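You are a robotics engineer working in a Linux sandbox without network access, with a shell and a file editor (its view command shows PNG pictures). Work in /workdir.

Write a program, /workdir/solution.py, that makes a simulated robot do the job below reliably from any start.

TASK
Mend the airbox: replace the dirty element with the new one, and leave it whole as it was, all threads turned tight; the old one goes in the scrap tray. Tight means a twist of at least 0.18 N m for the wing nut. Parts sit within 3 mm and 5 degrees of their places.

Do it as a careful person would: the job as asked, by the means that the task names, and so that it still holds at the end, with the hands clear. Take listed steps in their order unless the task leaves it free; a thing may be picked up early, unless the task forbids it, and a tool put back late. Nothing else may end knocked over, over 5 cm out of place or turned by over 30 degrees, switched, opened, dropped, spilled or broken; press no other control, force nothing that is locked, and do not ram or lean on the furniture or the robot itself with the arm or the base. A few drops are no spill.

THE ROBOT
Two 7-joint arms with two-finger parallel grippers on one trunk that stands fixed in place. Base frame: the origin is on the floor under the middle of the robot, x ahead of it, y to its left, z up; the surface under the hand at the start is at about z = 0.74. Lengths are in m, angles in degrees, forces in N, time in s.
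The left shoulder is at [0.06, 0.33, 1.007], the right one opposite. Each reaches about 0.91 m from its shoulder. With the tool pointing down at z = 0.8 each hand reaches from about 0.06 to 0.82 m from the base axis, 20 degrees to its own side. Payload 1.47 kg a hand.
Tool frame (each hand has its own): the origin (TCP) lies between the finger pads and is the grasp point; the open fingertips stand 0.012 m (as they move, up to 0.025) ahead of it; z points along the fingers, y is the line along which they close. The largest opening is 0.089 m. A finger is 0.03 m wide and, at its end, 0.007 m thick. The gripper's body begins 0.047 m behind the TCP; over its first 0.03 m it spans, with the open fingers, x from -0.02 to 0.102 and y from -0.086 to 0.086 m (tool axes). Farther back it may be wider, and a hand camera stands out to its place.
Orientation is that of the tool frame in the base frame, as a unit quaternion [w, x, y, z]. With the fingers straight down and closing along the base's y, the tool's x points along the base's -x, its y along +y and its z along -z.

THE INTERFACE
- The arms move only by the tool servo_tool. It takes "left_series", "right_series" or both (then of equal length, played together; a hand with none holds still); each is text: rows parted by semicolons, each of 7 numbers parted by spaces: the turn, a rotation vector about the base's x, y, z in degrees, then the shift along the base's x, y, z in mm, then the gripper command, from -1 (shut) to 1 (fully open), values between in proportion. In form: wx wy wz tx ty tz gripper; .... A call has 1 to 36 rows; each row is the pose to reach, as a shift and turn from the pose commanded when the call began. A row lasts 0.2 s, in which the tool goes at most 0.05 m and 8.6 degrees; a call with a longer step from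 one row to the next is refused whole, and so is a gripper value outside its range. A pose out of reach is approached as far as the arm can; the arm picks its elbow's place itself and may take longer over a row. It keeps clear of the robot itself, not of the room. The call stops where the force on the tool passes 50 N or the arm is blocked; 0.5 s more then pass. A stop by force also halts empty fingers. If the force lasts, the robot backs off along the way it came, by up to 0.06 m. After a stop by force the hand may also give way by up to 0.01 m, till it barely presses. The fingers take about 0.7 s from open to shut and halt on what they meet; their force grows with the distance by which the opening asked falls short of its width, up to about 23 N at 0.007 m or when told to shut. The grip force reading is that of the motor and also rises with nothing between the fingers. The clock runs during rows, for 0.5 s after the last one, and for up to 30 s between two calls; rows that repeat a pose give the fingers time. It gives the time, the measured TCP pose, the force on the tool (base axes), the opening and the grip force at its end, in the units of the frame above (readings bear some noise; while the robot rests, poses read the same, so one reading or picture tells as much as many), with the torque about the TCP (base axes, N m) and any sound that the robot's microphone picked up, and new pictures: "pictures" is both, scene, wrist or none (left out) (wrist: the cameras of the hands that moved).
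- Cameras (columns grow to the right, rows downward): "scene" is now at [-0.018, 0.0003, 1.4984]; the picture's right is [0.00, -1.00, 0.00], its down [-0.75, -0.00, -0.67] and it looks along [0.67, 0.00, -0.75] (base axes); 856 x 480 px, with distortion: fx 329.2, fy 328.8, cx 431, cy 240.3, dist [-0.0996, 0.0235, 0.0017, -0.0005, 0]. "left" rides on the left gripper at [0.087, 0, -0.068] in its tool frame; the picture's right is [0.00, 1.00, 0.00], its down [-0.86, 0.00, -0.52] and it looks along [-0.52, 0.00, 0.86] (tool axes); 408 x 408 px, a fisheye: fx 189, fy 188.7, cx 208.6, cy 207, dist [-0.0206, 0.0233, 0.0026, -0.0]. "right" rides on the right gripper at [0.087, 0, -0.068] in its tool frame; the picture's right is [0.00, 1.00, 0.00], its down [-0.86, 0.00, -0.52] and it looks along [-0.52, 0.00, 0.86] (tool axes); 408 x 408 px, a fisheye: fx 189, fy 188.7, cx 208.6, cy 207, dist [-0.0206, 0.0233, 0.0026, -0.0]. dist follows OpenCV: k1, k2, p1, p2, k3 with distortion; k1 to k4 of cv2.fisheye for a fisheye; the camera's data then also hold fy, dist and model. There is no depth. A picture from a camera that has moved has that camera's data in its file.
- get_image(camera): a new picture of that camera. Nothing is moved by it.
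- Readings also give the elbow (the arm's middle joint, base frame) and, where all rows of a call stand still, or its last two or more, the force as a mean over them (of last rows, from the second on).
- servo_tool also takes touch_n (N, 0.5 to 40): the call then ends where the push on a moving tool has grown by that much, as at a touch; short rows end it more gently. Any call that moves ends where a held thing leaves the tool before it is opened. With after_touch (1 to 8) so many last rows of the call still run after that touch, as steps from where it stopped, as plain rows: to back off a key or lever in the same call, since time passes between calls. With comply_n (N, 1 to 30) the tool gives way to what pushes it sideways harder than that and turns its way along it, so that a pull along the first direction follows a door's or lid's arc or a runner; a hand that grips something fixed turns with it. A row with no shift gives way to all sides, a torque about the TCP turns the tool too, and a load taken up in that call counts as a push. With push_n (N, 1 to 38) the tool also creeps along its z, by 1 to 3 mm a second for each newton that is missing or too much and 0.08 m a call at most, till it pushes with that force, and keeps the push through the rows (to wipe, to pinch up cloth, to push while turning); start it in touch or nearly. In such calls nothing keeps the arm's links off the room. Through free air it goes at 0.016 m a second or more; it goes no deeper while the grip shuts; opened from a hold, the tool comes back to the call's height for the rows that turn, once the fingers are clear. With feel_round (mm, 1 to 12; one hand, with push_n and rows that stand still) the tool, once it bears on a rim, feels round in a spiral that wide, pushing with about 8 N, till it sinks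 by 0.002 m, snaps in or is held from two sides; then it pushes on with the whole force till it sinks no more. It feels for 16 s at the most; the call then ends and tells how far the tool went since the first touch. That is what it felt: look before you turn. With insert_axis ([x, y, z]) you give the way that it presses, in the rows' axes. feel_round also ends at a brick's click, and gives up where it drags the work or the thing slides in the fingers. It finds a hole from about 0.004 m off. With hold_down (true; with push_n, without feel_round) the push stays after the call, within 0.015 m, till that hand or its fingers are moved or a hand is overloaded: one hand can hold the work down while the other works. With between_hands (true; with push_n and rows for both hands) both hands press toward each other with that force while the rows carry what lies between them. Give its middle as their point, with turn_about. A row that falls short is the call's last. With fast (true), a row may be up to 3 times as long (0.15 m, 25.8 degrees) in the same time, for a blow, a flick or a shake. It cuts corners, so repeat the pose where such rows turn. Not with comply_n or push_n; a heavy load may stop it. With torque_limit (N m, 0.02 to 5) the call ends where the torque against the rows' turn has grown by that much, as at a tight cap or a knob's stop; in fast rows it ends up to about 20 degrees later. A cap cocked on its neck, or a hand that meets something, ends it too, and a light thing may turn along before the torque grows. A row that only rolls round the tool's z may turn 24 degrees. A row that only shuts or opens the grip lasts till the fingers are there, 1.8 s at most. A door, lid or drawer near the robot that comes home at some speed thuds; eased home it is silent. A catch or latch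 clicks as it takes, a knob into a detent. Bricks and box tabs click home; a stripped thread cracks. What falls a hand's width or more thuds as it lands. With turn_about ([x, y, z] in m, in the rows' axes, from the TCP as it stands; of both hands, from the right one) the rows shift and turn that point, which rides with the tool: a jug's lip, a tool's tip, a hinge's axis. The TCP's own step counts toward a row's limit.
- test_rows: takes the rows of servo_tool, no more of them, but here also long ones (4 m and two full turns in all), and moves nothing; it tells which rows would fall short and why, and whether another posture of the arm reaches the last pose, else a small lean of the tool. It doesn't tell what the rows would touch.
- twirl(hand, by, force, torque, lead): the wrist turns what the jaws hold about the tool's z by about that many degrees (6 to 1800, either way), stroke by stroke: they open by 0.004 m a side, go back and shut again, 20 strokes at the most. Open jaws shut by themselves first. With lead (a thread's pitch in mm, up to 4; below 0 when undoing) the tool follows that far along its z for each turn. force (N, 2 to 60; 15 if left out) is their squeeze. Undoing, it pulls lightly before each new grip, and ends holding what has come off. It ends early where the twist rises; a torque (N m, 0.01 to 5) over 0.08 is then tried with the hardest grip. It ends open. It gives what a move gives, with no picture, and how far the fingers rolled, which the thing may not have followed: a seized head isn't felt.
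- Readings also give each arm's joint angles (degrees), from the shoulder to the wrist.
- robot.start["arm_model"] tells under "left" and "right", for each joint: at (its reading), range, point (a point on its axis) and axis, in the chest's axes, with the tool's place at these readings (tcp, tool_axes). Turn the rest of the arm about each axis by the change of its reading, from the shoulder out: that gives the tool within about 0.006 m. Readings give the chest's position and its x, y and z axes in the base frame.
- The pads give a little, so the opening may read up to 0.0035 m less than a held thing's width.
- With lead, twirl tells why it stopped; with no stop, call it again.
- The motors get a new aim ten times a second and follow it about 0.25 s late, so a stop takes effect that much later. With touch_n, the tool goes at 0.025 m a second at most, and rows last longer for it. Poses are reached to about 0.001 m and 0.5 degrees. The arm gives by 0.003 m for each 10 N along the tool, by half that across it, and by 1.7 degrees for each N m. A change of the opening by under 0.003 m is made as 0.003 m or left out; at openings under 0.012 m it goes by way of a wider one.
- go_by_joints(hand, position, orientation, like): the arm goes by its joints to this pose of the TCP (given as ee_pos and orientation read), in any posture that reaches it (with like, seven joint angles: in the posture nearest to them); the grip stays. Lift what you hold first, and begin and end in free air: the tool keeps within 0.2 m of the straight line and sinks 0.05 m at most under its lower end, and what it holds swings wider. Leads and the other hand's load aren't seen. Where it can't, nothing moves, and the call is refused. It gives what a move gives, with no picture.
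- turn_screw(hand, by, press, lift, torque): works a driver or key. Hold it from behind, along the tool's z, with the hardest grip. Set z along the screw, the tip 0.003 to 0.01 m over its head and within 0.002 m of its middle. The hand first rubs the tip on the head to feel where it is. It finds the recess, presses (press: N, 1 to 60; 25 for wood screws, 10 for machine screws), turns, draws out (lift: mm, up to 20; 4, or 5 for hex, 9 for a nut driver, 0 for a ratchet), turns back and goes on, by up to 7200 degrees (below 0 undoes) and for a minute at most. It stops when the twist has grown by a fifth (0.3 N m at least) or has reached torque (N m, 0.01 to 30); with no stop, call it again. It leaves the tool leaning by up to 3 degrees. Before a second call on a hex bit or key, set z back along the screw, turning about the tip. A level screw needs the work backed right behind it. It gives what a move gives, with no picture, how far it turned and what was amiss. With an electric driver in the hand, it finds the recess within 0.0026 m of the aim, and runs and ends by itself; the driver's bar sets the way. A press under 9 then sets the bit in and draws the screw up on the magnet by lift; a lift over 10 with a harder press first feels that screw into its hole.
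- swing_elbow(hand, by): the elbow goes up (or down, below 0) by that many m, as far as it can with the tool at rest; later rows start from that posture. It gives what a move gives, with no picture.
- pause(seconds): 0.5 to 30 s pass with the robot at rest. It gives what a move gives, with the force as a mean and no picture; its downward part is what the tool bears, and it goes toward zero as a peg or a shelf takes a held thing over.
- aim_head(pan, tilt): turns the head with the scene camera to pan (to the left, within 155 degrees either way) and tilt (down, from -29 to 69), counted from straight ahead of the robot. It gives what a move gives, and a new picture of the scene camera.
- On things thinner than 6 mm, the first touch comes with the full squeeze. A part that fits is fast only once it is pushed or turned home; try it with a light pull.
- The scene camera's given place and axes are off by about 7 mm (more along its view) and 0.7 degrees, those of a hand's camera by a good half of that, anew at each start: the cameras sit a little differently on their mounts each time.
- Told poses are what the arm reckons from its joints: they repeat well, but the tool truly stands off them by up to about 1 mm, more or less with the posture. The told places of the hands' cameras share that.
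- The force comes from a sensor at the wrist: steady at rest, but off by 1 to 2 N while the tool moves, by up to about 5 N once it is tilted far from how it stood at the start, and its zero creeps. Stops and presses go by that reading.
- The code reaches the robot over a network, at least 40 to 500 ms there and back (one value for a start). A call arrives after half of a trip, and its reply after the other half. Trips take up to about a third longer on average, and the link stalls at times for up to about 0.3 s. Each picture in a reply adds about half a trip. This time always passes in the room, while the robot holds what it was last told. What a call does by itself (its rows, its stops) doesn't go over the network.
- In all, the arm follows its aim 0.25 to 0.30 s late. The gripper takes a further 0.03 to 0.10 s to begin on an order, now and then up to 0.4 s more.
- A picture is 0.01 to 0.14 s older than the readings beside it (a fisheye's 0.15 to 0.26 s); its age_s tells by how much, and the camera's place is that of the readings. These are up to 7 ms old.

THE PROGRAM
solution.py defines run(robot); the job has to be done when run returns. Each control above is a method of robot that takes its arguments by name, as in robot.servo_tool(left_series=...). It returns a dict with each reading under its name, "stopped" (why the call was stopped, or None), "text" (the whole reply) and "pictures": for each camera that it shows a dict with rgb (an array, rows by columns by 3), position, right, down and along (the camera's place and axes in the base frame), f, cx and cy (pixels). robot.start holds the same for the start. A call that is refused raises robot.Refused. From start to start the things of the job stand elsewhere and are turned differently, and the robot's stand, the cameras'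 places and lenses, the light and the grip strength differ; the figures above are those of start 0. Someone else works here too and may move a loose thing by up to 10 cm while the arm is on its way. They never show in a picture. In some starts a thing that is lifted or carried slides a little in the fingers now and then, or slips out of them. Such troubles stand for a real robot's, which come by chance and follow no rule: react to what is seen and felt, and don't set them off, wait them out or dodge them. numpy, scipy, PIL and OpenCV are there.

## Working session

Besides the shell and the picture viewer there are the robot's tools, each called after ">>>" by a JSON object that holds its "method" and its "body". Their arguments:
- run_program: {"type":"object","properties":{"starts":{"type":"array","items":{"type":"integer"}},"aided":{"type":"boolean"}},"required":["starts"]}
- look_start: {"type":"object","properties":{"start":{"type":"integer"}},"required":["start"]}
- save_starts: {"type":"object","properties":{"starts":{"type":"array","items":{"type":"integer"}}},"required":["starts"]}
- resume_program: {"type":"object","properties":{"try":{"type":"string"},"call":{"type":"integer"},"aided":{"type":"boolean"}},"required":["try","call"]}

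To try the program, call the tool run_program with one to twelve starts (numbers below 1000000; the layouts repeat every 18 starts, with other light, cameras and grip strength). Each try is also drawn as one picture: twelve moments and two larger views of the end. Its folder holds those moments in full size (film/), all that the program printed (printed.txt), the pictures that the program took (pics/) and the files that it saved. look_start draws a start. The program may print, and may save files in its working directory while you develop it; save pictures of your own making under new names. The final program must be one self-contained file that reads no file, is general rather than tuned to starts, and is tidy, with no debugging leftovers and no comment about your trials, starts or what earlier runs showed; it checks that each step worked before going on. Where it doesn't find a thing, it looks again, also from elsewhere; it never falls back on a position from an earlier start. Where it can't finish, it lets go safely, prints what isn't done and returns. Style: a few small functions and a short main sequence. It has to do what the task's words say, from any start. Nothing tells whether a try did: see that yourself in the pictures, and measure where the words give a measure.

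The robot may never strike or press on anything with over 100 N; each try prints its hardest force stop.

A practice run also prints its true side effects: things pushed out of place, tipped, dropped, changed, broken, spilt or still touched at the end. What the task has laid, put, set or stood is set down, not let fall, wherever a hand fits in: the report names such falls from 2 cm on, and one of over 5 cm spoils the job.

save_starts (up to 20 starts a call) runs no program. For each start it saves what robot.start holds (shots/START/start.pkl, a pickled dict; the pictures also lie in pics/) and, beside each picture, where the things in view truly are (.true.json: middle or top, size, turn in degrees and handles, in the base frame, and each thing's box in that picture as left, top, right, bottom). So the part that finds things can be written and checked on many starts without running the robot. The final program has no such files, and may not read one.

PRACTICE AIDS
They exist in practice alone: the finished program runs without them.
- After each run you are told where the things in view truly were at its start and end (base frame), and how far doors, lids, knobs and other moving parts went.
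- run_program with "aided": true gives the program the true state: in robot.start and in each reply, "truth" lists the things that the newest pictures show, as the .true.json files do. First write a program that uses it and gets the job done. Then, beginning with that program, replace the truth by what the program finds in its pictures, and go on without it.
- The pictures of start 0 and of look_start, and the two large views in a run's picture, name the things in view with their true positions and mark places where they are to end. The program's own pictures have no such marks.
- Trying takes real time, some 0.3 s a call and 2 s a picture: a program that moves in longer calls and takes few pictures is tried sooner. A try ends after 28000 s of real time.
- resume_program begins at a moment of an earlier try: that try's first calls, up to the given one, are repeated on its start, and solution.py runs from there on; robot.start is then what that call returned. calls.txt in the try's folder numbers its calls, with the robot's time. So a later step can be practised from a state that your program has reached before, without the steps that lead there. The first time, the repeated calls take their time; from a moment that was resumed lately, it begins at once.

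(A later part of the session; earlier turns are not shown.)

```bash
cd /workdir; ls; ls dev; wc -l dev/main.py dev/harness.py; cat dev/main.py
```

```text
dev
pics
runs
shots
solution.py
start0
aided1.py
all0.png
all1.png
data.py
geo.py
harness.py
hue.py
lib0.py
m.png
m2.png
main.py
mont.py
mounts.pkl
sh.sh
t1.py
t2.py
t3.py
t4.py
t5.py
t6.py
t7.py
t8.py
test_cal.py
test_nut.py
test_round.py
v2.py
vis.py
z.png
  720 dev/main.py
   42 dev/harness.py
  762 total
"""Mends the airbox: nut and lid off, dirty element to the scrap tray, new element, lid and nut on.

Lengths are in m and angles in degrees. A thing's foot is the middle of its underside.
"""
from dataclasses import dataclass

import cv2
import numpy as np
from scipy.ndimage import gaussian_filter, gaussian_filter1d, map_coordinates
from scipy.optimize import least_squares
from scipy.spatial.transform import Rotation

UP = np.array([0.0, 0.0, 1.0])
TRIES = 8  # rounds allowed for each step
TRAVEL = 0.19  # height of the hand over the bench at which a load clears the stud
REACH = 0.68  # from the shoulder, with the fingers straight down
PLAY = 0.021  # how much wider than a thing the fingers open
LID_TOUCH = 0.1158  # height of the hand over the bench when open fingertips rest on the fitted lid
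PINCH = 0.038  # height of the hand over the nut's foot when it holds the flats of the wings
PITCH = 0.001
THREAD = 0.006  # how far the nut travels on the stud
TIGHT = 0.4  # N m
CELL = 0.003  # grid of the colour search


class Mishap(Exception):
    """Something went wrong that another round may put right."""


def heading(angle):
    angle = np.radians(angle)
    return np.stack([np.cos(angle), np.sin(angle), 0 * angle], -1)


def apart(a, b):
    """Distance as seen from above."""
    return np.linalg.norm((a - b)[..., :2], axis=-1)


def fingers_down(yaw):
    return Rotation.from_euler("yz", [180, yaw], degrees=True)


# Seeing


class View:
    """A picture and its camera; mount is the camera's shift and turn from its told place."""

    def __init__(self, picture, mount=np.zeros(6)):
        told = np.array([picture["right"], picture["down"], picture["along"]])
        self.picture, self.rgb = picture, picture["rgb"].astype(np.float32)
        self.origin = picture["position"] + mount[:3] @ told
        self.axes = Rotation.from_rotvec(mount[3:]).as_matrix() @ told

    def project(self, points):
        lens, k = self.picture, self.picture["dist"]
        local = (points - self.origin) @ self.axes.T
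        off = np.linalg.norm(local[..., :2], axis=-1, keepdims=True) + 1e-12
        angle = np.arctan2(off, local[..., 2:])
        if lens["model"] == "fisheye":
            xy = local[..., :2] / off * angle * np.polyval([*k[::-1], 1], angle**2)
        else:
            r, skew = np.tan(np.minimum(angle, 1.2)), np.array([k[3], k[2]])
            xy = local[..., :2] / off * r
            xy = xy * (np.polyval([k[4], k[1], k[0], 1], r**2) + 2 * (xy @ skew)[..., None]) + skew * r**2
        return xy * [lens["f"], lens["fy"]] + [lens["cx"], lens["cy"]]

    def coloured(self, hues):
        """The pixels in a range of hues, or the black ones if there is no range."""
        hue, strength, value = cv2.split(cv2.cvtColor(cv2.GaussianBlur(self.rgb, (3, 3), 0), cv2.COLOR_RGB2HSV))
        if hues is None:
            return np.float32(value < 0.35 * np.percentile(value, 75))
        return np.float32(((hue - hues[0]) % 360 < hues[1] - hues[0]) & (strength > 0.5) & (value > 35))


def sample(image, pixels):
    return map_coordinates(image, [pixels[..., 1], pixels[..., 0]], order=1)


def grid(half, step):
    ticks = np.arange(-round(half / step), round(half / step) + 1) * step
    return np.stack(np.meshgrid(ticks, ticks, [0], indexing="ij"), -1)[:, :, 0]


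def match(view, thing, around, reach, levels):
    """Where the thing's colour best fills its outline, as (score, foot, index of the outline)."""
    mask, outlines = view.coloured(thing.hues), thing.outlines()
    margin, best = len(outlines[0]) // 2, (0, around, 0)
    for level in levels:
        feet = grid(reach + margin * CELL, CELL) + [*around[:2], level]
        plan = sample(mask, view.project(feet + thing.mark * UP))
        for index, inside in enumerate(outlines):
            pattern = np.float32(inside / inside.sum() - ~inside / (~inside).sum())
            fit = cv2.matchTemplate(plan, pattern, cv2.TM_CCORR)
            i, j = np.unravel_index(fit.argmax(), fit.shape)
            if fit[i, j] > best[0]:
                best = fit[i, j], feet[i + margin, j + margin], index
    return best


def posed(points, pose):
    """A part's own points in the room; the pose is its foot and its tilt about x and y (radians)."""
    return pose[:3] + points @ Rotation.from_rotvec([*pose[3:], 0]).as_matrix().T


def rim_edges(view, part, pose, reach):
    """Colour edges near a round part's rims: rows of (point of the part, pixel, outward normal)."""
    image = -view.rgb.max(2) if part.hues is None else view.rgb[..., 0] - view.rgb[..., 1]
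    angles, steps, edges = np.arange(0, 360, 3.0), np.arange(-reach, reach + 0.1, 0.25), []
    for radius, side in part.rims():
        points = radius * heading(angles) + part.mark * UP
        wall_shows = side * ((view.origin - posed(points, pose)) * heading(angles)).sum(1) > 0
        points[wall_shows, 2] -= part.skirt
        pixels = view.project(posed(points, pose))
        along = view.project(posed(points + 0.001 * heading(angles + 90), pose)) - pixels
        normal = side * along[:, ::-1] * [-1, 1] / np.linalg.norm(along, axis=1, keepdims=True)
        profile = sample(image, pixels[:, None] + steps[:, None] * normal[:, None])
        fall = -4 * gaussian_filter1d(profile, 3, order=1, mode="nearest")
        peak, height = steps[fall.argmax(1), None], fall.max(1, keepdims=True)
        weight = np.maximum(fall - 0.6 * height, 1e-9) * (abs(steps - peak) < 2)
        pixels += (weight @ steps / weight.sum(1))[:, None] * normal
        edges.append(np.c_[points, pixels, normal][((height > 6) & (abs(peak) < reach))[:, 0]])
    return np.vstack(edges)


def misfit(view, pose, edges):
    return ((view.project(posed(edges[:, :3], pose)) - edges[:, 3:5]) * edges[:, 5:]).sum(1)


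def fit_rims(view, part, foot):
    """The pose of a round part near this foot, and the share of its rims that the picture bears out."""
    start = pose = np.r_[foot, 0, 0]
    for reach in (10, 6, 3, 3):
        edges = rim_edges(view, part, pose, reach)
        pose = least_squares(lambda p: np.r_[misfit(view, p, edges), (p - start) * [50, 50, 50, 20, 20]],
                             pose, loss="cauchy", f_scale=reach / 6, x_scale=[1, 1, 1, 10, 10]).x
    return pose, (abs(misfit(view, pose, edges)) < 0.7).sum() / (120 * len(part.rims()))


def calibrate(pictures, lid, level):
    """From pictures taken round the lid: the camera's mount and the lid's foot, whose level is known."""
    def pose(x):
        return np.r_[x[6:], level, 0, 0]

    def errors(x):
        return np.concatenate([misfit(View(p, x[:6]), pose(x), e) for p, e in zip(pictures, edges)])

    feet = [match(View(p), lid, lid.foot, 0.06, [level])[1] for p in pictures]
    x = np.r_[np.zeros(6), np.mean(feet, 0)[:2]]
    for reach in (14, 7, 3, 3):
        edges = [rim_edges(View(p, x[:6]), lid, pose(x), reach) for p in pictures]
        x = least_squares(lambda x: np.r_[errors(x), 100 * x[:6]], x,
                          loss="cauchy", f_scale=reach / 6, x_scale=0.001).x
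    if (abs(errors(x)) < 0.7).sum() < 60 * len(pictures):
        raise Mishap("the views of the lid do not agree")
    return x[:6], pose(x)[:3]


def dark_hole(view, around, reach):
    """The darkest spot with bare metal all round it, and its contrast."""
    points = grid(reach + 0.005, 0.0005) + around
    pixels = view.project(points)
    most, least = (gaussian_filter(sample(image, pixels), 1.5) for image in (view.rgb.max(2), view.rgb.min(2)))
    metal = least * (least > 0.6 * most)
    ring = np.min([np.roll(metal, np.rint(10 * heading(a)[:2]).astype(int), (0, 1)) for a in range(0, 360, 30)], 0)
    fit, points = gaussian_filter((ring - most) / (ring + 20), 1)[10:-10, 10:-10], points[10:-10, 10:-10]
    near = apart(points, points.reshape(-1, 3)[fit.argmax()]) < 0.003
    weight = np.maximum(fit - 0.7 * fit.max(), 1e-9) * near
    return np.tensordot(weight, points, 2) / weight.sum(), fit.max()


def wing_angle(views, foot):
    """The direction of the nut's wings: that in which their outline lies on edges in the pictures."""
    angles, score = np.arange(0, 360, 2.0), 0
    outline = np.array([(9, 15), (12, 21), (14, 21), (16, 21), (18, 18), (19, 15), (18, 11)]) / 1000
    points = np.array([foot + r * heading(angles) + face * heading(angles + 90) + z * UP
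                       for r, z in outline for face in (-0.0025, 0.0025)])
    for view in views:
        smooth = gaussian_filter(np.log(view.rgb + 20), (0.7, 0.7, 0))
        slope = np.sqrt(np.square(np.gradient(smooth, axis=(0, 1))).sum((0, 3)))
        score += np.log(sample(slope, view.project(points)) + 0.02).mean(0).reshape(2, -1).sum(0)
    return angles[gaussian_filter1d(score, 2, mode="wrap").argmax()]


# The things


@dataclass(eq=False)
class Thing:
    """Sizes of a thing, and where it was last seen."""

    name: str
    outer: float  # radius
    mark: float  # height over the foot of the rim or hole that it is known by
    grip: float = 0  # height of the hand over the foot
    width: float = 0  # between the fingers
    seat: float = 0  # height of the foot over the bench when on the airbox
    hues: tuple = None
    inner: float = 0  # radius of an element's bore
    skirt: float = 0  # how far the rim's colour runs down the side
    foot: np.ndarray = None
    tilt: tuple = (0, 0)
    angle: float = 0

    def lean(self):
        return np.degrees(np.hypot(*self.tilt))

    def grip_yaw(self, arm):
        return arm.facing(self.foot)

    def grip_point(self, arm, yaw):
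        """Where the hand takes it: in the middle, or by the near wall of an element."""
        wall = (self.inner + self.outer) / 2 if self.inner else 0
        return posed(wall * heading(yaw + 90 * arm.side) + self.grip * UP, np.r_[self.foot, self.tilt])


class Round(Thing):
    def rims(self):
        return [(self.outer, 1), (self.inner, -1)] if self.inner else [(self.outer, 1)]

    def outlines(self):
        r = np.linalg.norm(grid(self.outer + 0.012, CELL), axis=-1)
        return [(r >= self.inner) & (r <= self.outer)]

    def haunts(self, axis, around):
        return [(around, 0.16, axis[2] + np.arange(0, self.seat + 0.04, 0.0145))]

    def recognise(self, view, around, reach, levels):
        score, foot, _ = match(view, self, around, reach, levels)
        pose, support = fit_rims(view, self, foot)
        if score < 0.25 or support < 0.35:
            return False
        self.foot, self.tilt = pose[:3], tuple(pose[3:])
        return True


class Tray(Thing):
    HALF, FLOOR = 0.1, 0.004

    def outlines(self):
        points = grid(0.15, CELL)
        return [(abs(points @ heading(np.array([a, a + 90])).T) < self.HALF).all(-1) for a in range(0, 90, 5)]

    def haunts(self, axis, around):
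        return [(around, 0.16, [axis[2]])]

    def recognise(self, view, around, reach, levels):
        score, foot, index = match(view, self, around, reach, levels)
        if score < 0.3:
            return False
        self.foot, self.angle = foot, 5 * index
        return True

    def contains(self, part):
        offset = heading(self.angle + np.array([0, 90])) @ (part.foot - self.foot)
        return max(abs(offset)) < self.HALF - part.outer and part.lean() < 5


class Nut(Thing):
    on_thread = True

    def grip_yaw(self, arm):
        """The fingers close on the tips of the wings, which leaves the hole in view."""
        return arm.side * (45 + (arm.side * (self.angle + 90) - 45) % 180)

    def haunts(self, axis, around):
        """On the stud, on the lid or on the bench."""
        return [(axis, 0.003, [axis[2] + 0.12]), (axis, 0.07, [axis[2] + 0.095]), (around, 0.16, [axis[2]])]

    def recognise(self, view, around, reach, levels):
        hole, contrast = dark_hole(view, np.r_[around[:2], levels[0] + self.mark], reach)
        if contrast < 0.3:
            return False
        self.foot = hole - self.mark * UP
        self.angle = wing_angle([view], self.foot)
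        return True


# Moving


class Arm:
    """One arm, whose fingers always point straight down."""

    def __init__(self, robot, name, bench):
        self.robot, self.name, self.readings = robot, name, robot.start
        self.side = 1 if name == "left" else -1
        self.shoulder = np.array([0.06, 0.33 * self.side, 0])
        self.mount = np.zeros(6)
        self.axis = bench * UP  # where the stud's axis meets the bench, as this arm reckons it
        self.opening = 0.089
        self.held = self.offset = self.held_width = None

    def read(self, key):
        return np.array(self.readings[f"{self.name}_{key}"])

    @property
    def position(self):
        return self.read("ee_pos")

    @property
    def orientation(self):
        return Rotation.from_quat(np.roll(self.read("orientation"), -1))

    @property
    def yaw(self):
        """The hand's turn about the vertical, counted on past half a turn as the wrist joint is."""
        x, y, _ = self.orientation.apply([-1, 0, 0])
        rough = self.side * (self.read("joint angles")[6] + 150)
        return rough + (np.degrees(np.arctan2(y, x)) - rough + 180) % 360 - 180

    def facing(self, point):
        """The yaw at which the fingers close along the line from the shoulder to the point."""
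        x, y, _ = point - self.shoulder
        return np.degrees(np.arctan2(y, x)) + 90 * self.side

    def within(self, point, reach=REACH):
        excess = max(1 - reach / apart(point, self.shoulder), 0)
        return point - excess * (point - self.shoulder) * [1, 1, 0]

    def picture(self):
        return self.robot.get_image(camera=self.name)["pictures"][self.name]

    def view(self):
        return View(self.picture(), self.mount)

    def play(self, rows, **guard):
        """Runs rows of (turn, shift in mm) and tells whether the guard ended them."""
        text = ";".join(" ".join(f"{v:.3f}" for v in (*row, self.opening / 0.0445 - 1)) for row in rows)
        self.readings = self.robot.servo_tool(**{f"{self.name}_series": text}, **guard)
        stopped, thing = self.readings["stopped"], self.held
        if thing:
            thing.foot = self.position + self.orientation.apply(self.offset)
            if "left the tool" in (stopped or "") or self.read("opening") < 0.75 * self.held_width:
                self.held = None
                raise Mishap(f"the {thing.name} slipped out of the fingers")
        if stopped and not guard:
            raise Mishap(stopped)
        return bool(stopped)

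    def go(self, point, yaw=None, step=0.035, **guard):
        shift, turn = point - self.position, 0 if yaw is None else yaw - self.yaw
        upright = fingers_down(self.yaw) * self.orientation.inv()
        count = int(np.ceil(max(np.linalg.norm(shift) / step, abs(turn) / 8.2, 1)))
        rows = [np.r_[(Rotation.from_euler("z", turn * f, degrees=True) * upright).as_rotvec(degrees=True),
                      1000 * f * shift] for f in np.arange(1, count + 1) / count]
        return self.play(rows + rows[-1:], **guard)

    def rise(self, level=0):
        level = max(level, self.axis[2] + TRAVEL)
        if level > self.position[2] + 0.003:
            self.go(np.r_[self.position[:2], level], step=0.02)

    def travel(self, point, yaw, opening=None):
        """Up, across and down to the point."""
        self.rise(point[2])
        self.opening = opening or self.opening
        self.go(np.r_[point[:2], max(point[2], self.position[2])], yaw)
        if point[2] < self.position[2] - 0.003:
            self.go(point, yaw, step=0.025)

    def roll(self, by, **guard):
        """Turns about the vertical and follows the thread."""
        count = int(np.ceil(abs(by) / 7))
        return self.play([f * np.array([0, 0, by, 0, 0, by / 0.36 * PITCH])
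                          for f in np.arange(1, count + 1) / count], **guard)

    def jaws(self, opening):
        self.opening = opening
        self.play([np.zeros(6)])

    def hold(self, thing):
        self.offset = self.orientation.inv().apply(thing.foot - self.position)
        self.held, self.held_width = thing, self.read("opening")

    def release(self):
        self.held = None
        self.jaws(min(self.read("opening") + PLAY, 0.089))

    def rest(self):
        home = np.array([0.33, 0.47 * self.side, self.axis[2] + 0.29])
        if apart(home, self.position) > 0.01:
            self.travel(home, 60 * self.side, 0.089)


class Shop:
    """The robot and all that it knows of the bench."""

    def __init__(self, robot, bench=0.74):
        self.robot, self.arms = robot, [Arm(robot, name, bench) for name in ("left", "right")]
        element = dict(outer=0.07, inner=0.0495, mark=0.048, grip=0.051, width=0.021, seat=0.044)
        self.new = Round("new element", hues=(13, 38), skirt=0.004, **element)
        self.old = Round("dirty element", skirt=0.048, **element)
        self.lid = Round("lid", 0.076, mark=0.006, grip=0.035, width=0.039, seat=0.087, hues=(-15, 13), skirt=0.006)
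        self.nut = Nut("wing nut", 0.019, mark=0.0105, grip=0.028, width=0.038, seat=0.111)
        self.tray = Tray("scrap tray", 0.13, mark=0.025, hues=(38, 68))
        self.airbox = bench * UP

    def arm_for(self, *points):
        """The arm best placed for these points; the other one gets out of the way."""
        arm, other = sorted(self.arms, key=lambda a: apart(np.array(points), a.shoulder).max())
        other.rest()
        return arm


def overviews(shop):
    yield View(shop.robot.get_image(camera="scene")["pictures"]["scene"])
    for arm in shop.arms:
        yield arm.view()
    for pan in (25, -25, 0):
        yield View(shop.robot.aim_head(pan=pan, tilt=48)["pictures"]["scene"])


def scan(levels, views):
    """Searches the whole bench for things, each at its level, and returns those that no view showed."""
    missing = list(levels)
    for view in views:
        for thing in list(missing):
            score, foot, _ = match(view, thing, np.array([0.55, 0, 0]), 0.6, [levels[thing]])
            if score > 0.55:
                thing.foot = foot
                missing.remove(thing)
        if not missing:
            break
    return missing


def find(shop, arm, thing):
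    """Looks for a thing from above where it last was, then from round about, then over the whole bench."""
    last = thing.foot
    for shift in ([0, 0, 0], [-0.1, 0, 0], [-0.03, 0.12, 0], [-0.03, -0.12, 0]):
        yaw = arm.facing(last + shift)
        over = np.r_[(thing.grip_point(arm, yaw) + shift)[:2], arm.axis[2] + TRAVEL]
        arm.travel(arm.within(over), yaw, None if arm.held else thing.width + PLAY)
        view = arm.view()
        if any(thing.recognise(view, *haunt) for haunt in thing.haunts(arm.axis, last + shift)):
            return
    if thing is not shop.nut:
        arm.rest()
        scan({thing: arm.axis[2]}, overviews(shop))
    raise Mishap(f"the {thing.name} is not where it was")


def confirm(arm, thing):
    """Looks again at a thing that should not have moved."""
    last = thing.foot
    if not thing.recognise(arm.view(), last, 0.012, [last[2]]) or apart(thing.foot, last) > 0.007:
        raise Mishap(f"the {thing.name} has moved")


def grasp(arm, thing):
    yaw = thing.grip_yaw(arm)
    arm.travel(thing.grip_point(arm, yaw) + 0.045 * UP, yaw, thing.width + PLAY)
    confirm(arm, thing)
    yaw += (thing.grip_yaw(arm) - yaw + 90) % 180 - 90
    if arm.go(thing.grip_point(arm, yaw), yaw, step=0.005, touch_n=5):
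        raise Mishap(f"the fingers met something on the way to the {thing.name}")
    confirm(arm, thing)
    arm.jaws(0)
    if abs(arm.read("opening") - thing.width) > 0.005:
        raise Mishap(f"the fingers missed the {thing.name}")
    confirm(arm, thing)
    arm.hold(thing)


def lower(arm, foot, yaw, feel=False):
    """Carries the held thing over the goal and lowers it till it bears, feeling for its seat if asked."""
    thing, goal = arm.held, foot - fingers_down(yaw).apply(arm.offset)
    sag = thing.outer * np.sin(np.radians(thing.lean()))
    arm.travel(goal + (0.033 + sag) * UP, yaw)
    arm.go(goal - 0.008 * UP, step=0.003, touch_n=3)
    if feel:
        arm.play(np.zeros((3, 6)), push_n=5, feel_round=4)
    if arm.position[2] > goal[2] + 0.012 + sag:
        raise Mishap(f"the {thing.name} came down on something")


def free_spot(shop, arm, thing):
    """The place in front of the airbox that leaves this thing most room."""
    others = [(t.foot, t.outer) for t in (shop.new, shop.old, shop.lid, shop.nut, shop.tray) if t is not thing]
    radius = 0.21
    if thing is shop.nut:
        radius = 0.27
        others.append((free_spot(shop, arm, shop.lid), shop.lid.outer))
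    spots = [arm.within(spot, 0.6) for spot in arm.axis + radius * heading(np.arange(135, 226, 3.0))]
    return max(spots, key=lambda spot: min(apart(spot, foot) - outer for foot, outer in others))


def set_aside(shop, arm):
    """Sets the held thing down on free bench."""
    scan({t: arm.axis[2] for t in (shop.new, shop.tray) if t is not arm.held}, [next(overviews(shop))])
    spot = free_spot(shop, arm, arm.held)
    by_flats = arm.held_width < 0.01
    lower(arm, spot, 150 * arm.side if by_flats else arm.facing(spot))
    arm.release()


def on_bench(arm, thing):
    return thing.foot[2] < arm.axis[2] + 0.008 and apart(thing.foot, arm.axis) > 0.18


# The wing nut


def stroke(arm, nut, sense, **guard):
    """Takes the wings by their flats and turns them up to half a turn (sense 1 undoes)."""
    end = 150 * arm.side + 90 * sense
    by = sense * (10 + (sense * (end - nut.angle) - 10) % 180)
    arm.opening = nut.width + PLAY
    arm.go(np.r_[arm.axis[:2], nut.foot[2] + PINCH], end - by)
    arm.jaws(0)
    if not 0.002 < arm.read("opening") < 0.01:
        raise Mishap("the fingers missed the wings")
    before, yaw = arm.position, arm.yaw
    stopped = arm.roll(by, **guard)
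    if abs(arm.yaw - yaw) > 160:
        arm.axis[:2] = (before + arm.position + 2 * arm.axis)[:2] / 4  # the hand has swung round the stud
    nut.angle, nut.foot = arm.yaw, np.r_[arm.axis[:2], nut.foot[2] + (arm.yaw - yaw) / 360 * PITCH]
    return stopped


def comes_off(arm):
    """Pulls lightly at the nut."""
    level = arm.position[2]
    arm.play([[0, 0, 0, 0, 0, 5]] * 2)
    return arm.position[2] > level + 0.002 and arm.read("ft_force")[2] > -3 and arm.read("opening") > 0.002


def face_wings(arm, nut):
    """Looks at the nut on the stud from two sides for the direction of its wings."""
    views = []
    for yaw in (110, 170):
        arm.travel(arm.axis + TRAVEL * UP, yaw * arm.side, nut.width + PLAY)
        views.append(arm.view())
    nut.angle = wing_angle(views, nut.foot)


def unscrew(arm, nut):
    """Turns the nut till it comes off, and keeps hold of it."""
    face_wings(arm, nut)
    for _ in range(24):
        stroke(arm, nut, 1)
        if comes_off(arm):
            nut.on_thread, nut.foot = False, arm.position - PINCH * UP
            return arm.hold(nut)
        arm.jaws(nut.width + PLAY)
    raise Mishap("the wing nut does not come off")


def start_thread(arm, nut):
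    """Feels the held nut onto the stud and turns it till the thread has taken."""
    start = arm.axis + (nut.seat + THREAD) * UP
    lower(arm, start, 150 * arm.side + 90, feel=True)
    arm.roll(-180)
    if comes_off(arm):
        raise Mishap("the thread has not taken")
    arm.release()
    nut.on_thread, nut.foot = True, start - PITCH / 2 * UP


def screw_down(arm, nut):
    """Turns the nut down, the last bit in small steps, and tells whether it got tight."""
    face_wings(arm, nut)
    for _ in range(24):
        if stroke(arm, nut, -1, torque_limit=0.15):
            for _ in range(10):
                arm.roll(-2.5)
                if arm.read("torque")[2] > TIGHT:
                    arm.release()
                    return True
            nut.angle = arm.yaw
        arm.jaws(nut.width + PLAY)
        nut.foot[2] = max(nut.foot[2], arm.axis[2] + nut.seat)
    return False


# The steps. Each is called round after round until it finds its work done and returns True.


def tour(shop, arm):
    """Pictures of the lid from several sides and heights."""
    stand, pictures = arm.within(shop.airbox, 0.64), []
    arm.rise()
    for turn, height in ((0, 0.23), (0, 0.165), (90, 0.165), (90, 0.23), (180, 0.19)):
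        arm.go(stand + height * UP, arm.facing(stand) + turn * arm.side)
        pictures.append(arm.picture())
    return pictures


def survey(shop):
    """Finds the things, sets both hand cameras right on the lid and takes the lid's height by touch."""
    lid, bench, tours = shop.lid, shop.airbox[2], {}
    for arm in shop.arms:
        arm.rest()
    for thing in scan({lid: bench + lid.seat, shop.new: bench, shop.tray: bench}, overviews(shop)):
        raise Mishap(f"the {thing.name} is not to be seen")
    shop.airbox[:2] = lid.foot[:2]
    lead = shop.arm_for(shop.airbox)
    for arm in sorted(shop.arms, key=lambda a: a is lead):
        tours[arm] = tour(shop, arm)
        if arm is not lead:
            arm.rest()
    _, foot = calibrate(tours[lead], lid, bench + lid.seat)
    lead.travel(foot + 0.05 * UP, lead.yaw, lid.width + PLAY)
    if not lead.go(foot + 0.01 * UP, step=0.003, touch_n=3):
        raise Mishap("the fingers did not feel the lid")
    shop.airbox[2] = lead.position[2] - LID_TOUCH
    for arm in shop.arms:
        arm.mount, lid.foot = calibrate(tours[arm], lid, shop.airbox[2] + lid.seat)
        arm.axis = lid.foot - lid.seat * UP
    for part in (shop.old, shop.nut):
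        part.foot = lead.axis + part.seat * UP
    return True


def remove_nut(shop):
    nut, arm = shop.nut, shop.arm_for(shop.airbox)
    if nut.on_thread:
        unscrew(arm, nut)
    else:
        find(shop, arm, nut)
        if on_bench(arm, nut):
            return True
        grasp(arm, nut)
    set_aside(shop, arm)


def remove_lid(shop):
    lid, arm = shop.lid, shop.arm_for(shop.airbox)
    find(shop, arm, lid)
    if on_bench(arm, lid):
        return True
    grasp(arm, lid)
    set_aside(shop, arm)


def scrap_element(shop):
    old, tray = shop.old, shop.tray
    arm = shop.arm_for(old.foot, tray.foot)
    find(shop, arm, old)
    if old.foot[2] < tray.foot[2] + tray.FLOOR + 0.006:
        find(shop, arm, tray)
        if tray.contains(old):
            return True
    grasp(arm, old)
    find(shop, arm, tray)
    lower(arm, tray.foot + tray.FLOOR * UP, arm.facing(tray.foot))
    arm.release()


def fit(shop, part):
    arm = shop.arm_for(part.foot, shop.airbox)
    seat = arm.axis + part.seat * UP
    find(shop, arm, part)
    if apart(part.foot, seat) < 0.003 and part.foot[2] < seat[2] + 0.002 and part.lean() < 1.5:
        return True
    grasp(arm, part)
    if part.lean() > 5:
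        raise Mishap(f"the {part.name} hangs askew in the fingers")
    lower(arm, seat, arm.facing(seat), feel=True)
    arm.release()


def fasten_nut(shop):
    nut = shop.nut
    arm = shop.arm_for(nut.foot, shop.airbox)
    if not nut.on_thread:
        find(shop, arm, nut)
        grasp(arm, nut)
        start_thread(arm, nut)
    if screw_down(arm, nut) and nut.foot[2] < arm.axis[2] + nut.seat + 2 * PITCH:
        return True
    unscrew(arm, nut)
    raise Mishap("the wing nut did not go down on the lid")


def let_go(shop):
    """Sets down whatever a hand still holds, and opens and lifts the hands."""
    for arm in shop.arms:
        if arm.held:
            set_aside(shop, arm)
        elif arm.opening == 0:
            arm.release()
        arm.rise()


def persist(shop, step, *arguments):
    for _ in range(TRIES):
        try:
            let_go(shop)
            if step(shop, *arguments):
                return True
        except (Mishap, shop.robot.Refused) as trouble:
            print(f"Trying again: {trouble}")
    return False


def withdraw(shop):
    for arm in shop.arms:
        arm.rest()
    return True


def run(robot):
    shop = Shop(robot)
    steps = [
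        ("find the airbox, the new element and the tray", survey),
        ("take off the wing nut", remove_nut),
        ("take off the lid", remove_lid),
        ("put the dirty element in the scrap tray", scrap_element),
        ("fit the new element", fit, shop.new),
        ("fit the lid", fit, shop.lid),
        ("turn the wing nut tight", fasten_nut),
    ]
    while steps and persist(shop, *steps[0][1:]):
        steps.pop(0)
    if not persist(shop, withdraw):
        steps.append(("take the hands away",))
    print("Not done: " + "; ".join(step[0] for step in steps) if steps else "The airbox is mended.")
```

```bash
cd /workdir; cat dev/harness.py; cat dev/sh.sh; ls runs
```

```text
# ---- dev harness
import pickle as _pk
_LOG=open('log.txt','w'); _PICS=[]; _T={}
np.set_printoptions(precision=1,suppress=True,linewidth=220)
def _log(*a): print(*a,file=_LOG,flush=True)
def _truth(r,name):
    name={'lid':'airbox lid'}.get(name,name)
    for t in r.get('truth') or []:
        if t['name']==name and 'centre' in t: return t
_H={'lid':.012,'wing nut':.0105,'new element':.024,'dirty element':.024,'scrap tray':.015}
_play=Arm.play
def _p(self,rows,**g):
    held=self.held
    try: return _play(self,rows,**g)
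    finally:
        r=self.readings; msg=''
        t=_truth(r,held.name) if held else None
        if t: msg='HELD %s err %s tilt %s'%(held.name,(np.array(t['centre'])-_H[held.name]*UP-held.foot)*1000,t['tilt'])
        n=_truth(r,'wing nut')
        if n and apart(np.array(n['centre']),self.position)<.01: msg+=' nut z %s yaw %s'%(n['centre'][2],n['yaw'])
        _log('%.0f %s'%(r['clock'],self.name[0]),self.position*1000,'yaw %.0f op %.1f'%(self.yaw,self.read('opening')*1000),'F',self.read('ft_force'),'Tz',self.read('torque')[2],'J7',self.read('joint angles')[6],list(g),msg,(r['stopped'] or '')[15:100],r.get('sound') or '')
Arm.play=_p
def _pic(self):
    r=self.robot.get_image(camera=self.name); _T.update(truth=r.get('truth')); return r['pictures'][self.name]
Arm.picture=_pic
for _c in (Round,Nut,Tray):
    def _w(f):
        def g(self,view,around,reach,levels):
            ok=f(self,view,around,reach,levels); t=_truth(_T,self.name)
            _log('  SEE',self.name,ok,'reach',reach,self.foot*1000,'lean %.1f ang %.0f'%(self.lean(),self.angle),t and ('err',(self.foot+_H[self.name]*UP-t['centre'])*1000,t['yaw'],t['tilt']))
            return ok
        return g
    _c.recognise=_w(_c.recognise)
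_persist=persist
def persist(shop,step,*a):
    _log('STEP',step.__name__,[x.axis*1000 for x in shop.arms],[x.mount[:3]*1000 for x in shop.arms] if step is remove_nut else '',shop.nut.foot if shop.nut.foot is None else shop.nut.foot*1000)
    return _persist(shop,step,*a)
_mi=Mishap.__init__
def _m(self,*a): _log('MISHAP',*a); Exception.__init__(self,*a)
Mishap.__init__=_m
#!/bin/bash
# sh.sh run from to
sed -n "$2,$3p" /workdir/runs/$1/log.txt | sed 's/  */ /g; s/\[ /[/g; s/ \[\]//; s/array//g; s/the force on the tool changed by as much as was asked.*/TOUCH/; s/; the commanded.*//' | cut -c1-190
002_start4
003_start4
004_start4
005_start4
006_start4
007_start4
008_start4
009_start4
010_start0
010_start1
011_start0
011_start1
011_start2
011_start3
011_start5
011_start6
011_start7
011_start8
012_start1
012_start4
```

```bash
cd /workdir; grep -n 'STEP\|MISHAP' runs/012_start4/log.txt | cut -c1-200; echo; grep -n 'STEP\|MISHAP' runs/012_start1/log.txt | cut -c1-200; wc -l runs/012_start*/log.txt
```

```text
1:STEP survey [array([  0.,   0., 740.]), array([  0.,   0., 740.])]  None
21:STEP remove_nut [array([575.3,  50.8, 739.9]), array([575.3,  49.6, 739.9])] [array([-3.4, -4.5,  7.9]), array([-0. , -2.1,  2.7])] [575.3  50.8 850.9]
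47:MISHAP stopped in row 7 (left hand): the held thing left the tool; the commanded pose is now the measured one
75:MISHAP stopped in row 7 (left hand): the held thing left the tool; the commanded pose is now the measured one
103:MISHAP stopped in row 6 (left hand): the held thing left the tool; the commanded pose is now the measured one
123:STEP remove_lid [array([575.8,  50.2, 739.9]), array([575.3,  49.6, 739.9])]  [374.7 232.4 739.9]
141:STEP scrap_element [array([575.8,  50.2, 739.9]), array([575.3,  49.6, 739.9])]  [374.7 232.4 739.9]
166:STEP fit [array([575.8,  50.2, 739.9]), array([575.3,  49.6, 739.9])]  [374.7 232.4 739.9]
188:STEP fit [array([575.8,  50.2, 739.9]), array([575.3,  49.6, 739.9])]  [374.7 232.4 739.9]
207:STEP fasten_nut [array([575.8,  50.2, 739.9]), array([575.3,  49.6, 739.9])]  [374.7 232.4 739.9]
282:STEP withdraw [array([576.1,  50.1, 739.9]), array([575.3,  49.6, 739.9])]  [576.1  50.1 850.9]

1:STEP survey [array([  0.,   0., 740.]), array([  0.,   0., 740.])]  None
21:STEP remove_nut [array([ 624.8, -101.4,  740.2]), array([624.2, -99.6, 740.2])] [array([ 1.8,  2.4, -0.7]), array([ 1.2, -1.7, -0.8])] [624.2 -99.6 851.2]
52:MISHAP stopped in row 6 (right hand): the held thing left the tool; the commanded pose is now the measured one
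107:STEP remove_lid [array([ 624.8, -101.4,  740.2]), array([624.7, -99.8, 740.2])]  [405.7  59.5 740.2]
117:MISHAP the lid slipped out of the fingers
137:STEP scrap_element [array([ 624.8, -101.4,  740.2]), array([624.7, -99.8, 740.2])]  [405.7  59.5 740.2]
159:STEP fit [array([ 624.8, -101.4,  740.2]), array([624.7, -99.8, 740.2])]  [405.7  59.5 740.2]
179:STEP fit [array([ 624.8, -101.4,  740.2]), array([624.7, -99.8, 740.2])]  [405.7  59.5 740.2]
198:STEP fasten_nut [array([ 624.8, -101.4,  740.2]), array([624.7, -99.8, 740.2])]  [405.7  59.5 740.2]
206:MISHAP the wing nut has moved
282:STEP withdraw [array([ 624.8, -101.4,  740.2]), array([624.9, -99.8, 740.2])]  [624.9 -99.8 851.2]
  285 runs/012_start1/log.txt
  285 runs/012_start4/log.txt
  570 total
```

```bash
cd /workdir; dev/sh.sh 012_start4 20 75
```

```text
55 l [575.7 50.5 855.7] yaw 242 op 60.2 F [0. 0.6 0.2] Tz 0.01 J7 63.8 ['touch_n'] nut z 0.861 yaw -90.0 10 (left hand): TOUCH
STEP remove_nut [([575.3, 50.8, 739.9]), ([575.3, 49.6, 739.9])] [([-3.4, -4.5, 7.9]), ([-0. , -2.1, 2.7])] [575.3 50.8 850.9]
57 l [575.2 50.7 929.8] yaw 242 op 60.2 F [-0.3 0.4 -0.1] Tz 0.0 J7 67.0 nut z 0.861 yaw -90.0 
62 l [575.6 50.4 929.9] yaw 110 op 60.2 F [0.2 0.9 0.3] Tz 0.01 J7 -54.4 nut z 0.861 yaw -90.0 
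65 l [575.1 51.2 929.5] yaw 170 op 60.2 F [0. 0.5 -0.5] Tz 0.01 J7 0.2 nut z 0.861 yaw -90.0 
68 l [575. 50.7 889.3] yaw 90 op 60.2 F [-0.1 0.5 -0.3] Tz 0.01 J7 -74.6 nut z 0.861 yaw -90.0 
70 l [575.5 50.7 889.4] yaw 90 op 3.8 F [1.4 0.9 -0.2] Tz 0.03 J7 -74.6 nut z 0.861 yaw -90.0 
76 l [575.7 49.9 889.9] yaw 240 op 3.8 F [1. -1.9 -0.2] Tz -0.03 J7 63.3 nut z 0.862 yaw 60.0 
77 l [575.7 49.9 889.9] yaw 240 op 3.8 F [4.6 -3.1 -8.6] Tz -0.03 J7 63.4 nut z 0.862 yaw 60.0 
79 l [574.5 50.6 889.9] yaw 240 op 58.9 F [0.3 0.6 0. ] Tz 0.0 J7 63.5 nut z 0.862 yaw 60.0 
84 l [575.9 51.1 894.1] yaw 60 op 58.9 F [0.1 0.6 -0.7] Tz 0.0 J7 -102.8 nut z 0.862 yaw 60.0 
86 l [576.2 51. 894.1] yaw 60 op 3.8 F [0.8 0.4 -0.5] Tz 0.0 J7 -102.7 nut z 0.862 yaw 60.0 
92 l [575.2 49.6 894.3] yaw 240 op 3.8 F [-2.7 -0.8 -0.4] Tz -0.03 J7 63.9 nut z 0.862 yaw -120.0 
93 l [575.2 49.5 894.3] yaw 240 op 3.8 F [1. -2.1 -8.8] Tz -0.03 J7 64.1 nut z 0.862 yaw -120.0 
95 l [575. 50. 894.1] yaw 240 op 58.9 F [-0.3 0.4 -0.4] Tz 0.0 J7 64.1 nut z 0.862 yaw -120.0 
100 l [576.7 51.6 895.9] yaw 60 op 58.9 F [0.2 0.5 -0.2] Tz 0.01 J7 -102.6 nut z 0.862 yaw -120.0 
102 l [576.6 51.7 895.5] yaw 60 op 3.5 F [-0.7 0.6 0.1] Tz -0.02 J7 -102.5 nut z 0.862 yaw -120.0 
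108 l [574.8 49. 896.1] yaw 240 op 3.5 F [-3.6 -0.9 1. ] Tz -0.03 J7 64.3 nut z 0.863 yaw 60.0 
109 l [574.7 49.1 896.1] yaw 240 op 3.5 F [0.7 -3.5 -8.1] Tz -0.01 J7 64.3 nut z 0.863 yaw 60.0 
111 l [575. 49.3 896.3] yaw 240 op 58.9 F [0.1 0.6 -0.3] Tz 0.0 J7 64.5 nut z 0.863 yaw 60.0 
117 l [577.9 53.2 895.1] yaw 59 op 58.9 F [0.3 0. -0.6] Tz 0.0 J7 -102.4 nut z 0.863 yaw 60.0 
118 l [577.5 53.3 894.8] yaw 59 op 3.8 F [-1.1 0.8 -0.4] Tz -0.03 J7 -102.3 nut z 0.863 yaw 59.0 
124 l [574.1 47.8 895.1] yaw 239 op 3.8 F [-5.3 -3.9 0.4] Tz -0.01 J7 63.8 nut z 0.863 yaw -121.0 
126 l [574. 47.8 895.1] yaw 239 op 3.8 F [-1.7 -4.7 -7.5] Tz 0.01 J7 63.9 nut z 0.863 yaw -121.0 
128 l [574.1 47.7 895.2] yaw 239 op 58.2 F [0. 0.7 -0.4] Tz 0.01 J7 64.0 nut z 0.863 yaw -121.0 
133 l [578.9 55.2 896.3] yaw 60 op 58.2 F [-0.2 0.4 0.1] Tz 0.01 J7 -102.7 nut z 0.863 yaw -121.0 
134 l [578.9 55.3 896.2] yaw 60 op 3.8 F [-0.3 0.4 0. ] Tz 0.01 J7 -102.6 nut z 0.863 yaw -120.0 
MISHAP stopped in row 7 (left hand): the held thing left the tool
137 l [579.8 55.2 898. ] yaw 102 op 0.0 F [0.2 0.5 1. ] Tz 0.0 J7 -63.4 nut z 0.863 yaw -109.0 7 (left hand): the held thing left the tool
138 l [579.8 55. 898.5] yaw 102 op 20.8 F [0. 0.2 1. ] Tz 0.01 J7 -63.5 nut z 0.863 yaw -113.0 
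140 l [580.2 55.5 930. ] yaw 102 op 20.8 F [-0.3 0.6 -0.1] Tz 0.0 J7 -61.7 nut z 0.863 yaw -113.0 
141 l [575.4 50.2 929.6] yaw 110 op 58.9 F [0.2 0.6 -0.2] Tz 0.0 J7 -53.8 nut z 0.863 yaw -113.0 
144 l [575.4 50.5 929.4] yaw 170 op 58.9 F [0.1 0.5 0.1] Tz 0.0 J7 3.0 nut z 0.863 yaw -113.0 
148 l [575.9 50.3 891. ] yaw 68 op 58.9 F [0. 0.4 0. ] Tz 0.0 J7 -93.3 nut z 0.863 yaw -113.0 
150 l [575.9 50.4 891. ] yaw 68 op 3.8 F [0.1 0.5 0.1] Tz 0.03 J7 -93.2 nut z 0.863 yaw -112.0 
156 l [575.7 50. 891.6] yaw 240 op 3.8 F [-3.1 0.6 0.4] Tz -0.02 J7 65.6 nut z 0.864 yaw 60.0 
157 l [575.7 50. 891.7] yaw 240 op 3.8 F [-1. -0.2 -11.8] Tz 0.04 J7 65.5 nut z 0.864 yaw 60.0 
159 l [575.6 49.6 892. ] yaw 240 op 59.2 F [-0.1 0.4 -0.2] Tz 0.0 J7 65.6 nut z 0.864 yaw 60.0 
165 l [576.4 51.1 896. ] yaw 60 op 59.2 F [-0.3 0.7 -0.4] Tz 0.01 J7 -100.1 nut z 0.864 yaw 60.0 
167 l [576.2 51.1 895.9] yaw 60 op 3.8 F [-1.1 1.1 -0.3] Tz 0.02 J7 -100.0 nut z 0.864 yaw 60.0 
173 l [575.2 49.5 896.7] yaw 240 op 3.8 F [-2.3 -1.4 -0.2] Tz -0.02 J7 66.2 nut z 0.864 yaw -120.0 
174 l [575.2 49.5 896.7] yaw 240 op 3.8 F [1.5 -2.9 -8.5] Tz -0.02 J7 66.4 nut z 0.864 yaw -120.0 
176 l [574.8 49.8 896.5] yaw 240 op 58.2 F [0.2 0.2 -0.4] Tz 0.01 J7 66.5 nut z 0.864 yaw -120.0 
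181 l [576.8 51.3 897. ] yaw 60 op 58.9 F [0.2 0.4 -0.3] Tz 0.0 J7 -100.5 nut z 0.864 yaw -120.0 
183 l [576.6 51.5 896.8] yaw 60 op 3.8 F [-0.9 1. -0.5] Tz -0.02 J7 -100.4 nut z 0.864 yaw -120.0 
189 l [574.9 49. 897.3] yaw 239 op 3.8 F [-3.6 -0.7 1.1] Tz -0.01 J7 65.7 nut z 0.865 yaw 59.0 
190 l [574.8 49. 897.3] yaw 239 op 3.8 F [1. -3.3 -7.9] Tz 0.0 J7 65.7 nut z 0.865 yaw 59.0 
192 l [574.9 49. 897.5] yaw 239 op 59.2 F [-0.5 0.4 -0.1] Tz 0.0 J7 65.8 nut z 0.865 yaw 59.0 
198 l [578.3 53.1 897.3] yaw 59 op 59.2 F [-0.1 0.1 0. ] Tz 0.01 J7 -101.2 nut z 0.865 yaw 59.0 
199 l [577.8 53.3 896.9] yaw 59 op 3.8 F [-1.5 1.2 -0.2] Tz -0.03 J7 -101.2 nut z 0.865 yaw 59.0 
205 l [574.3 47.5 897.3] yaw 240 op 3.8 F [-7.7 -4.4 1.3] Tz -0.02 J7 67.1 nut z 0.865 yaw -120.0 
207 l [574.2 47.5 897.4] yaw 240 op 3.8 F [-2.4 -5.8 -7.5] Tz -0.01 J7 67.3 nut z 0.865 yaw -120.0 
208 l [574.5 47.8 897.6] yaw 240 op 59.2 F [0. 0.4 -0.3] Tz 0.0 J7 67.5 nut z 0.865 yaw -120.0 
214 l [579.3 55.6 897.7] yaw 60 op 59.2 F [0.1 0.4 -0.2] Tz 0.0 J7 -100.3 nut z 0.865 yaw -120.0 
216 l [579.3 55.6 897.8] yaw 60 op 3.8 F [-0.2 0.4 0. ] Tz 0.0 J7 -100.3 nut z 0.865 yaw -120.0 
MISHAP stopped in row 7 (left hand): the held thing left the tool
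```

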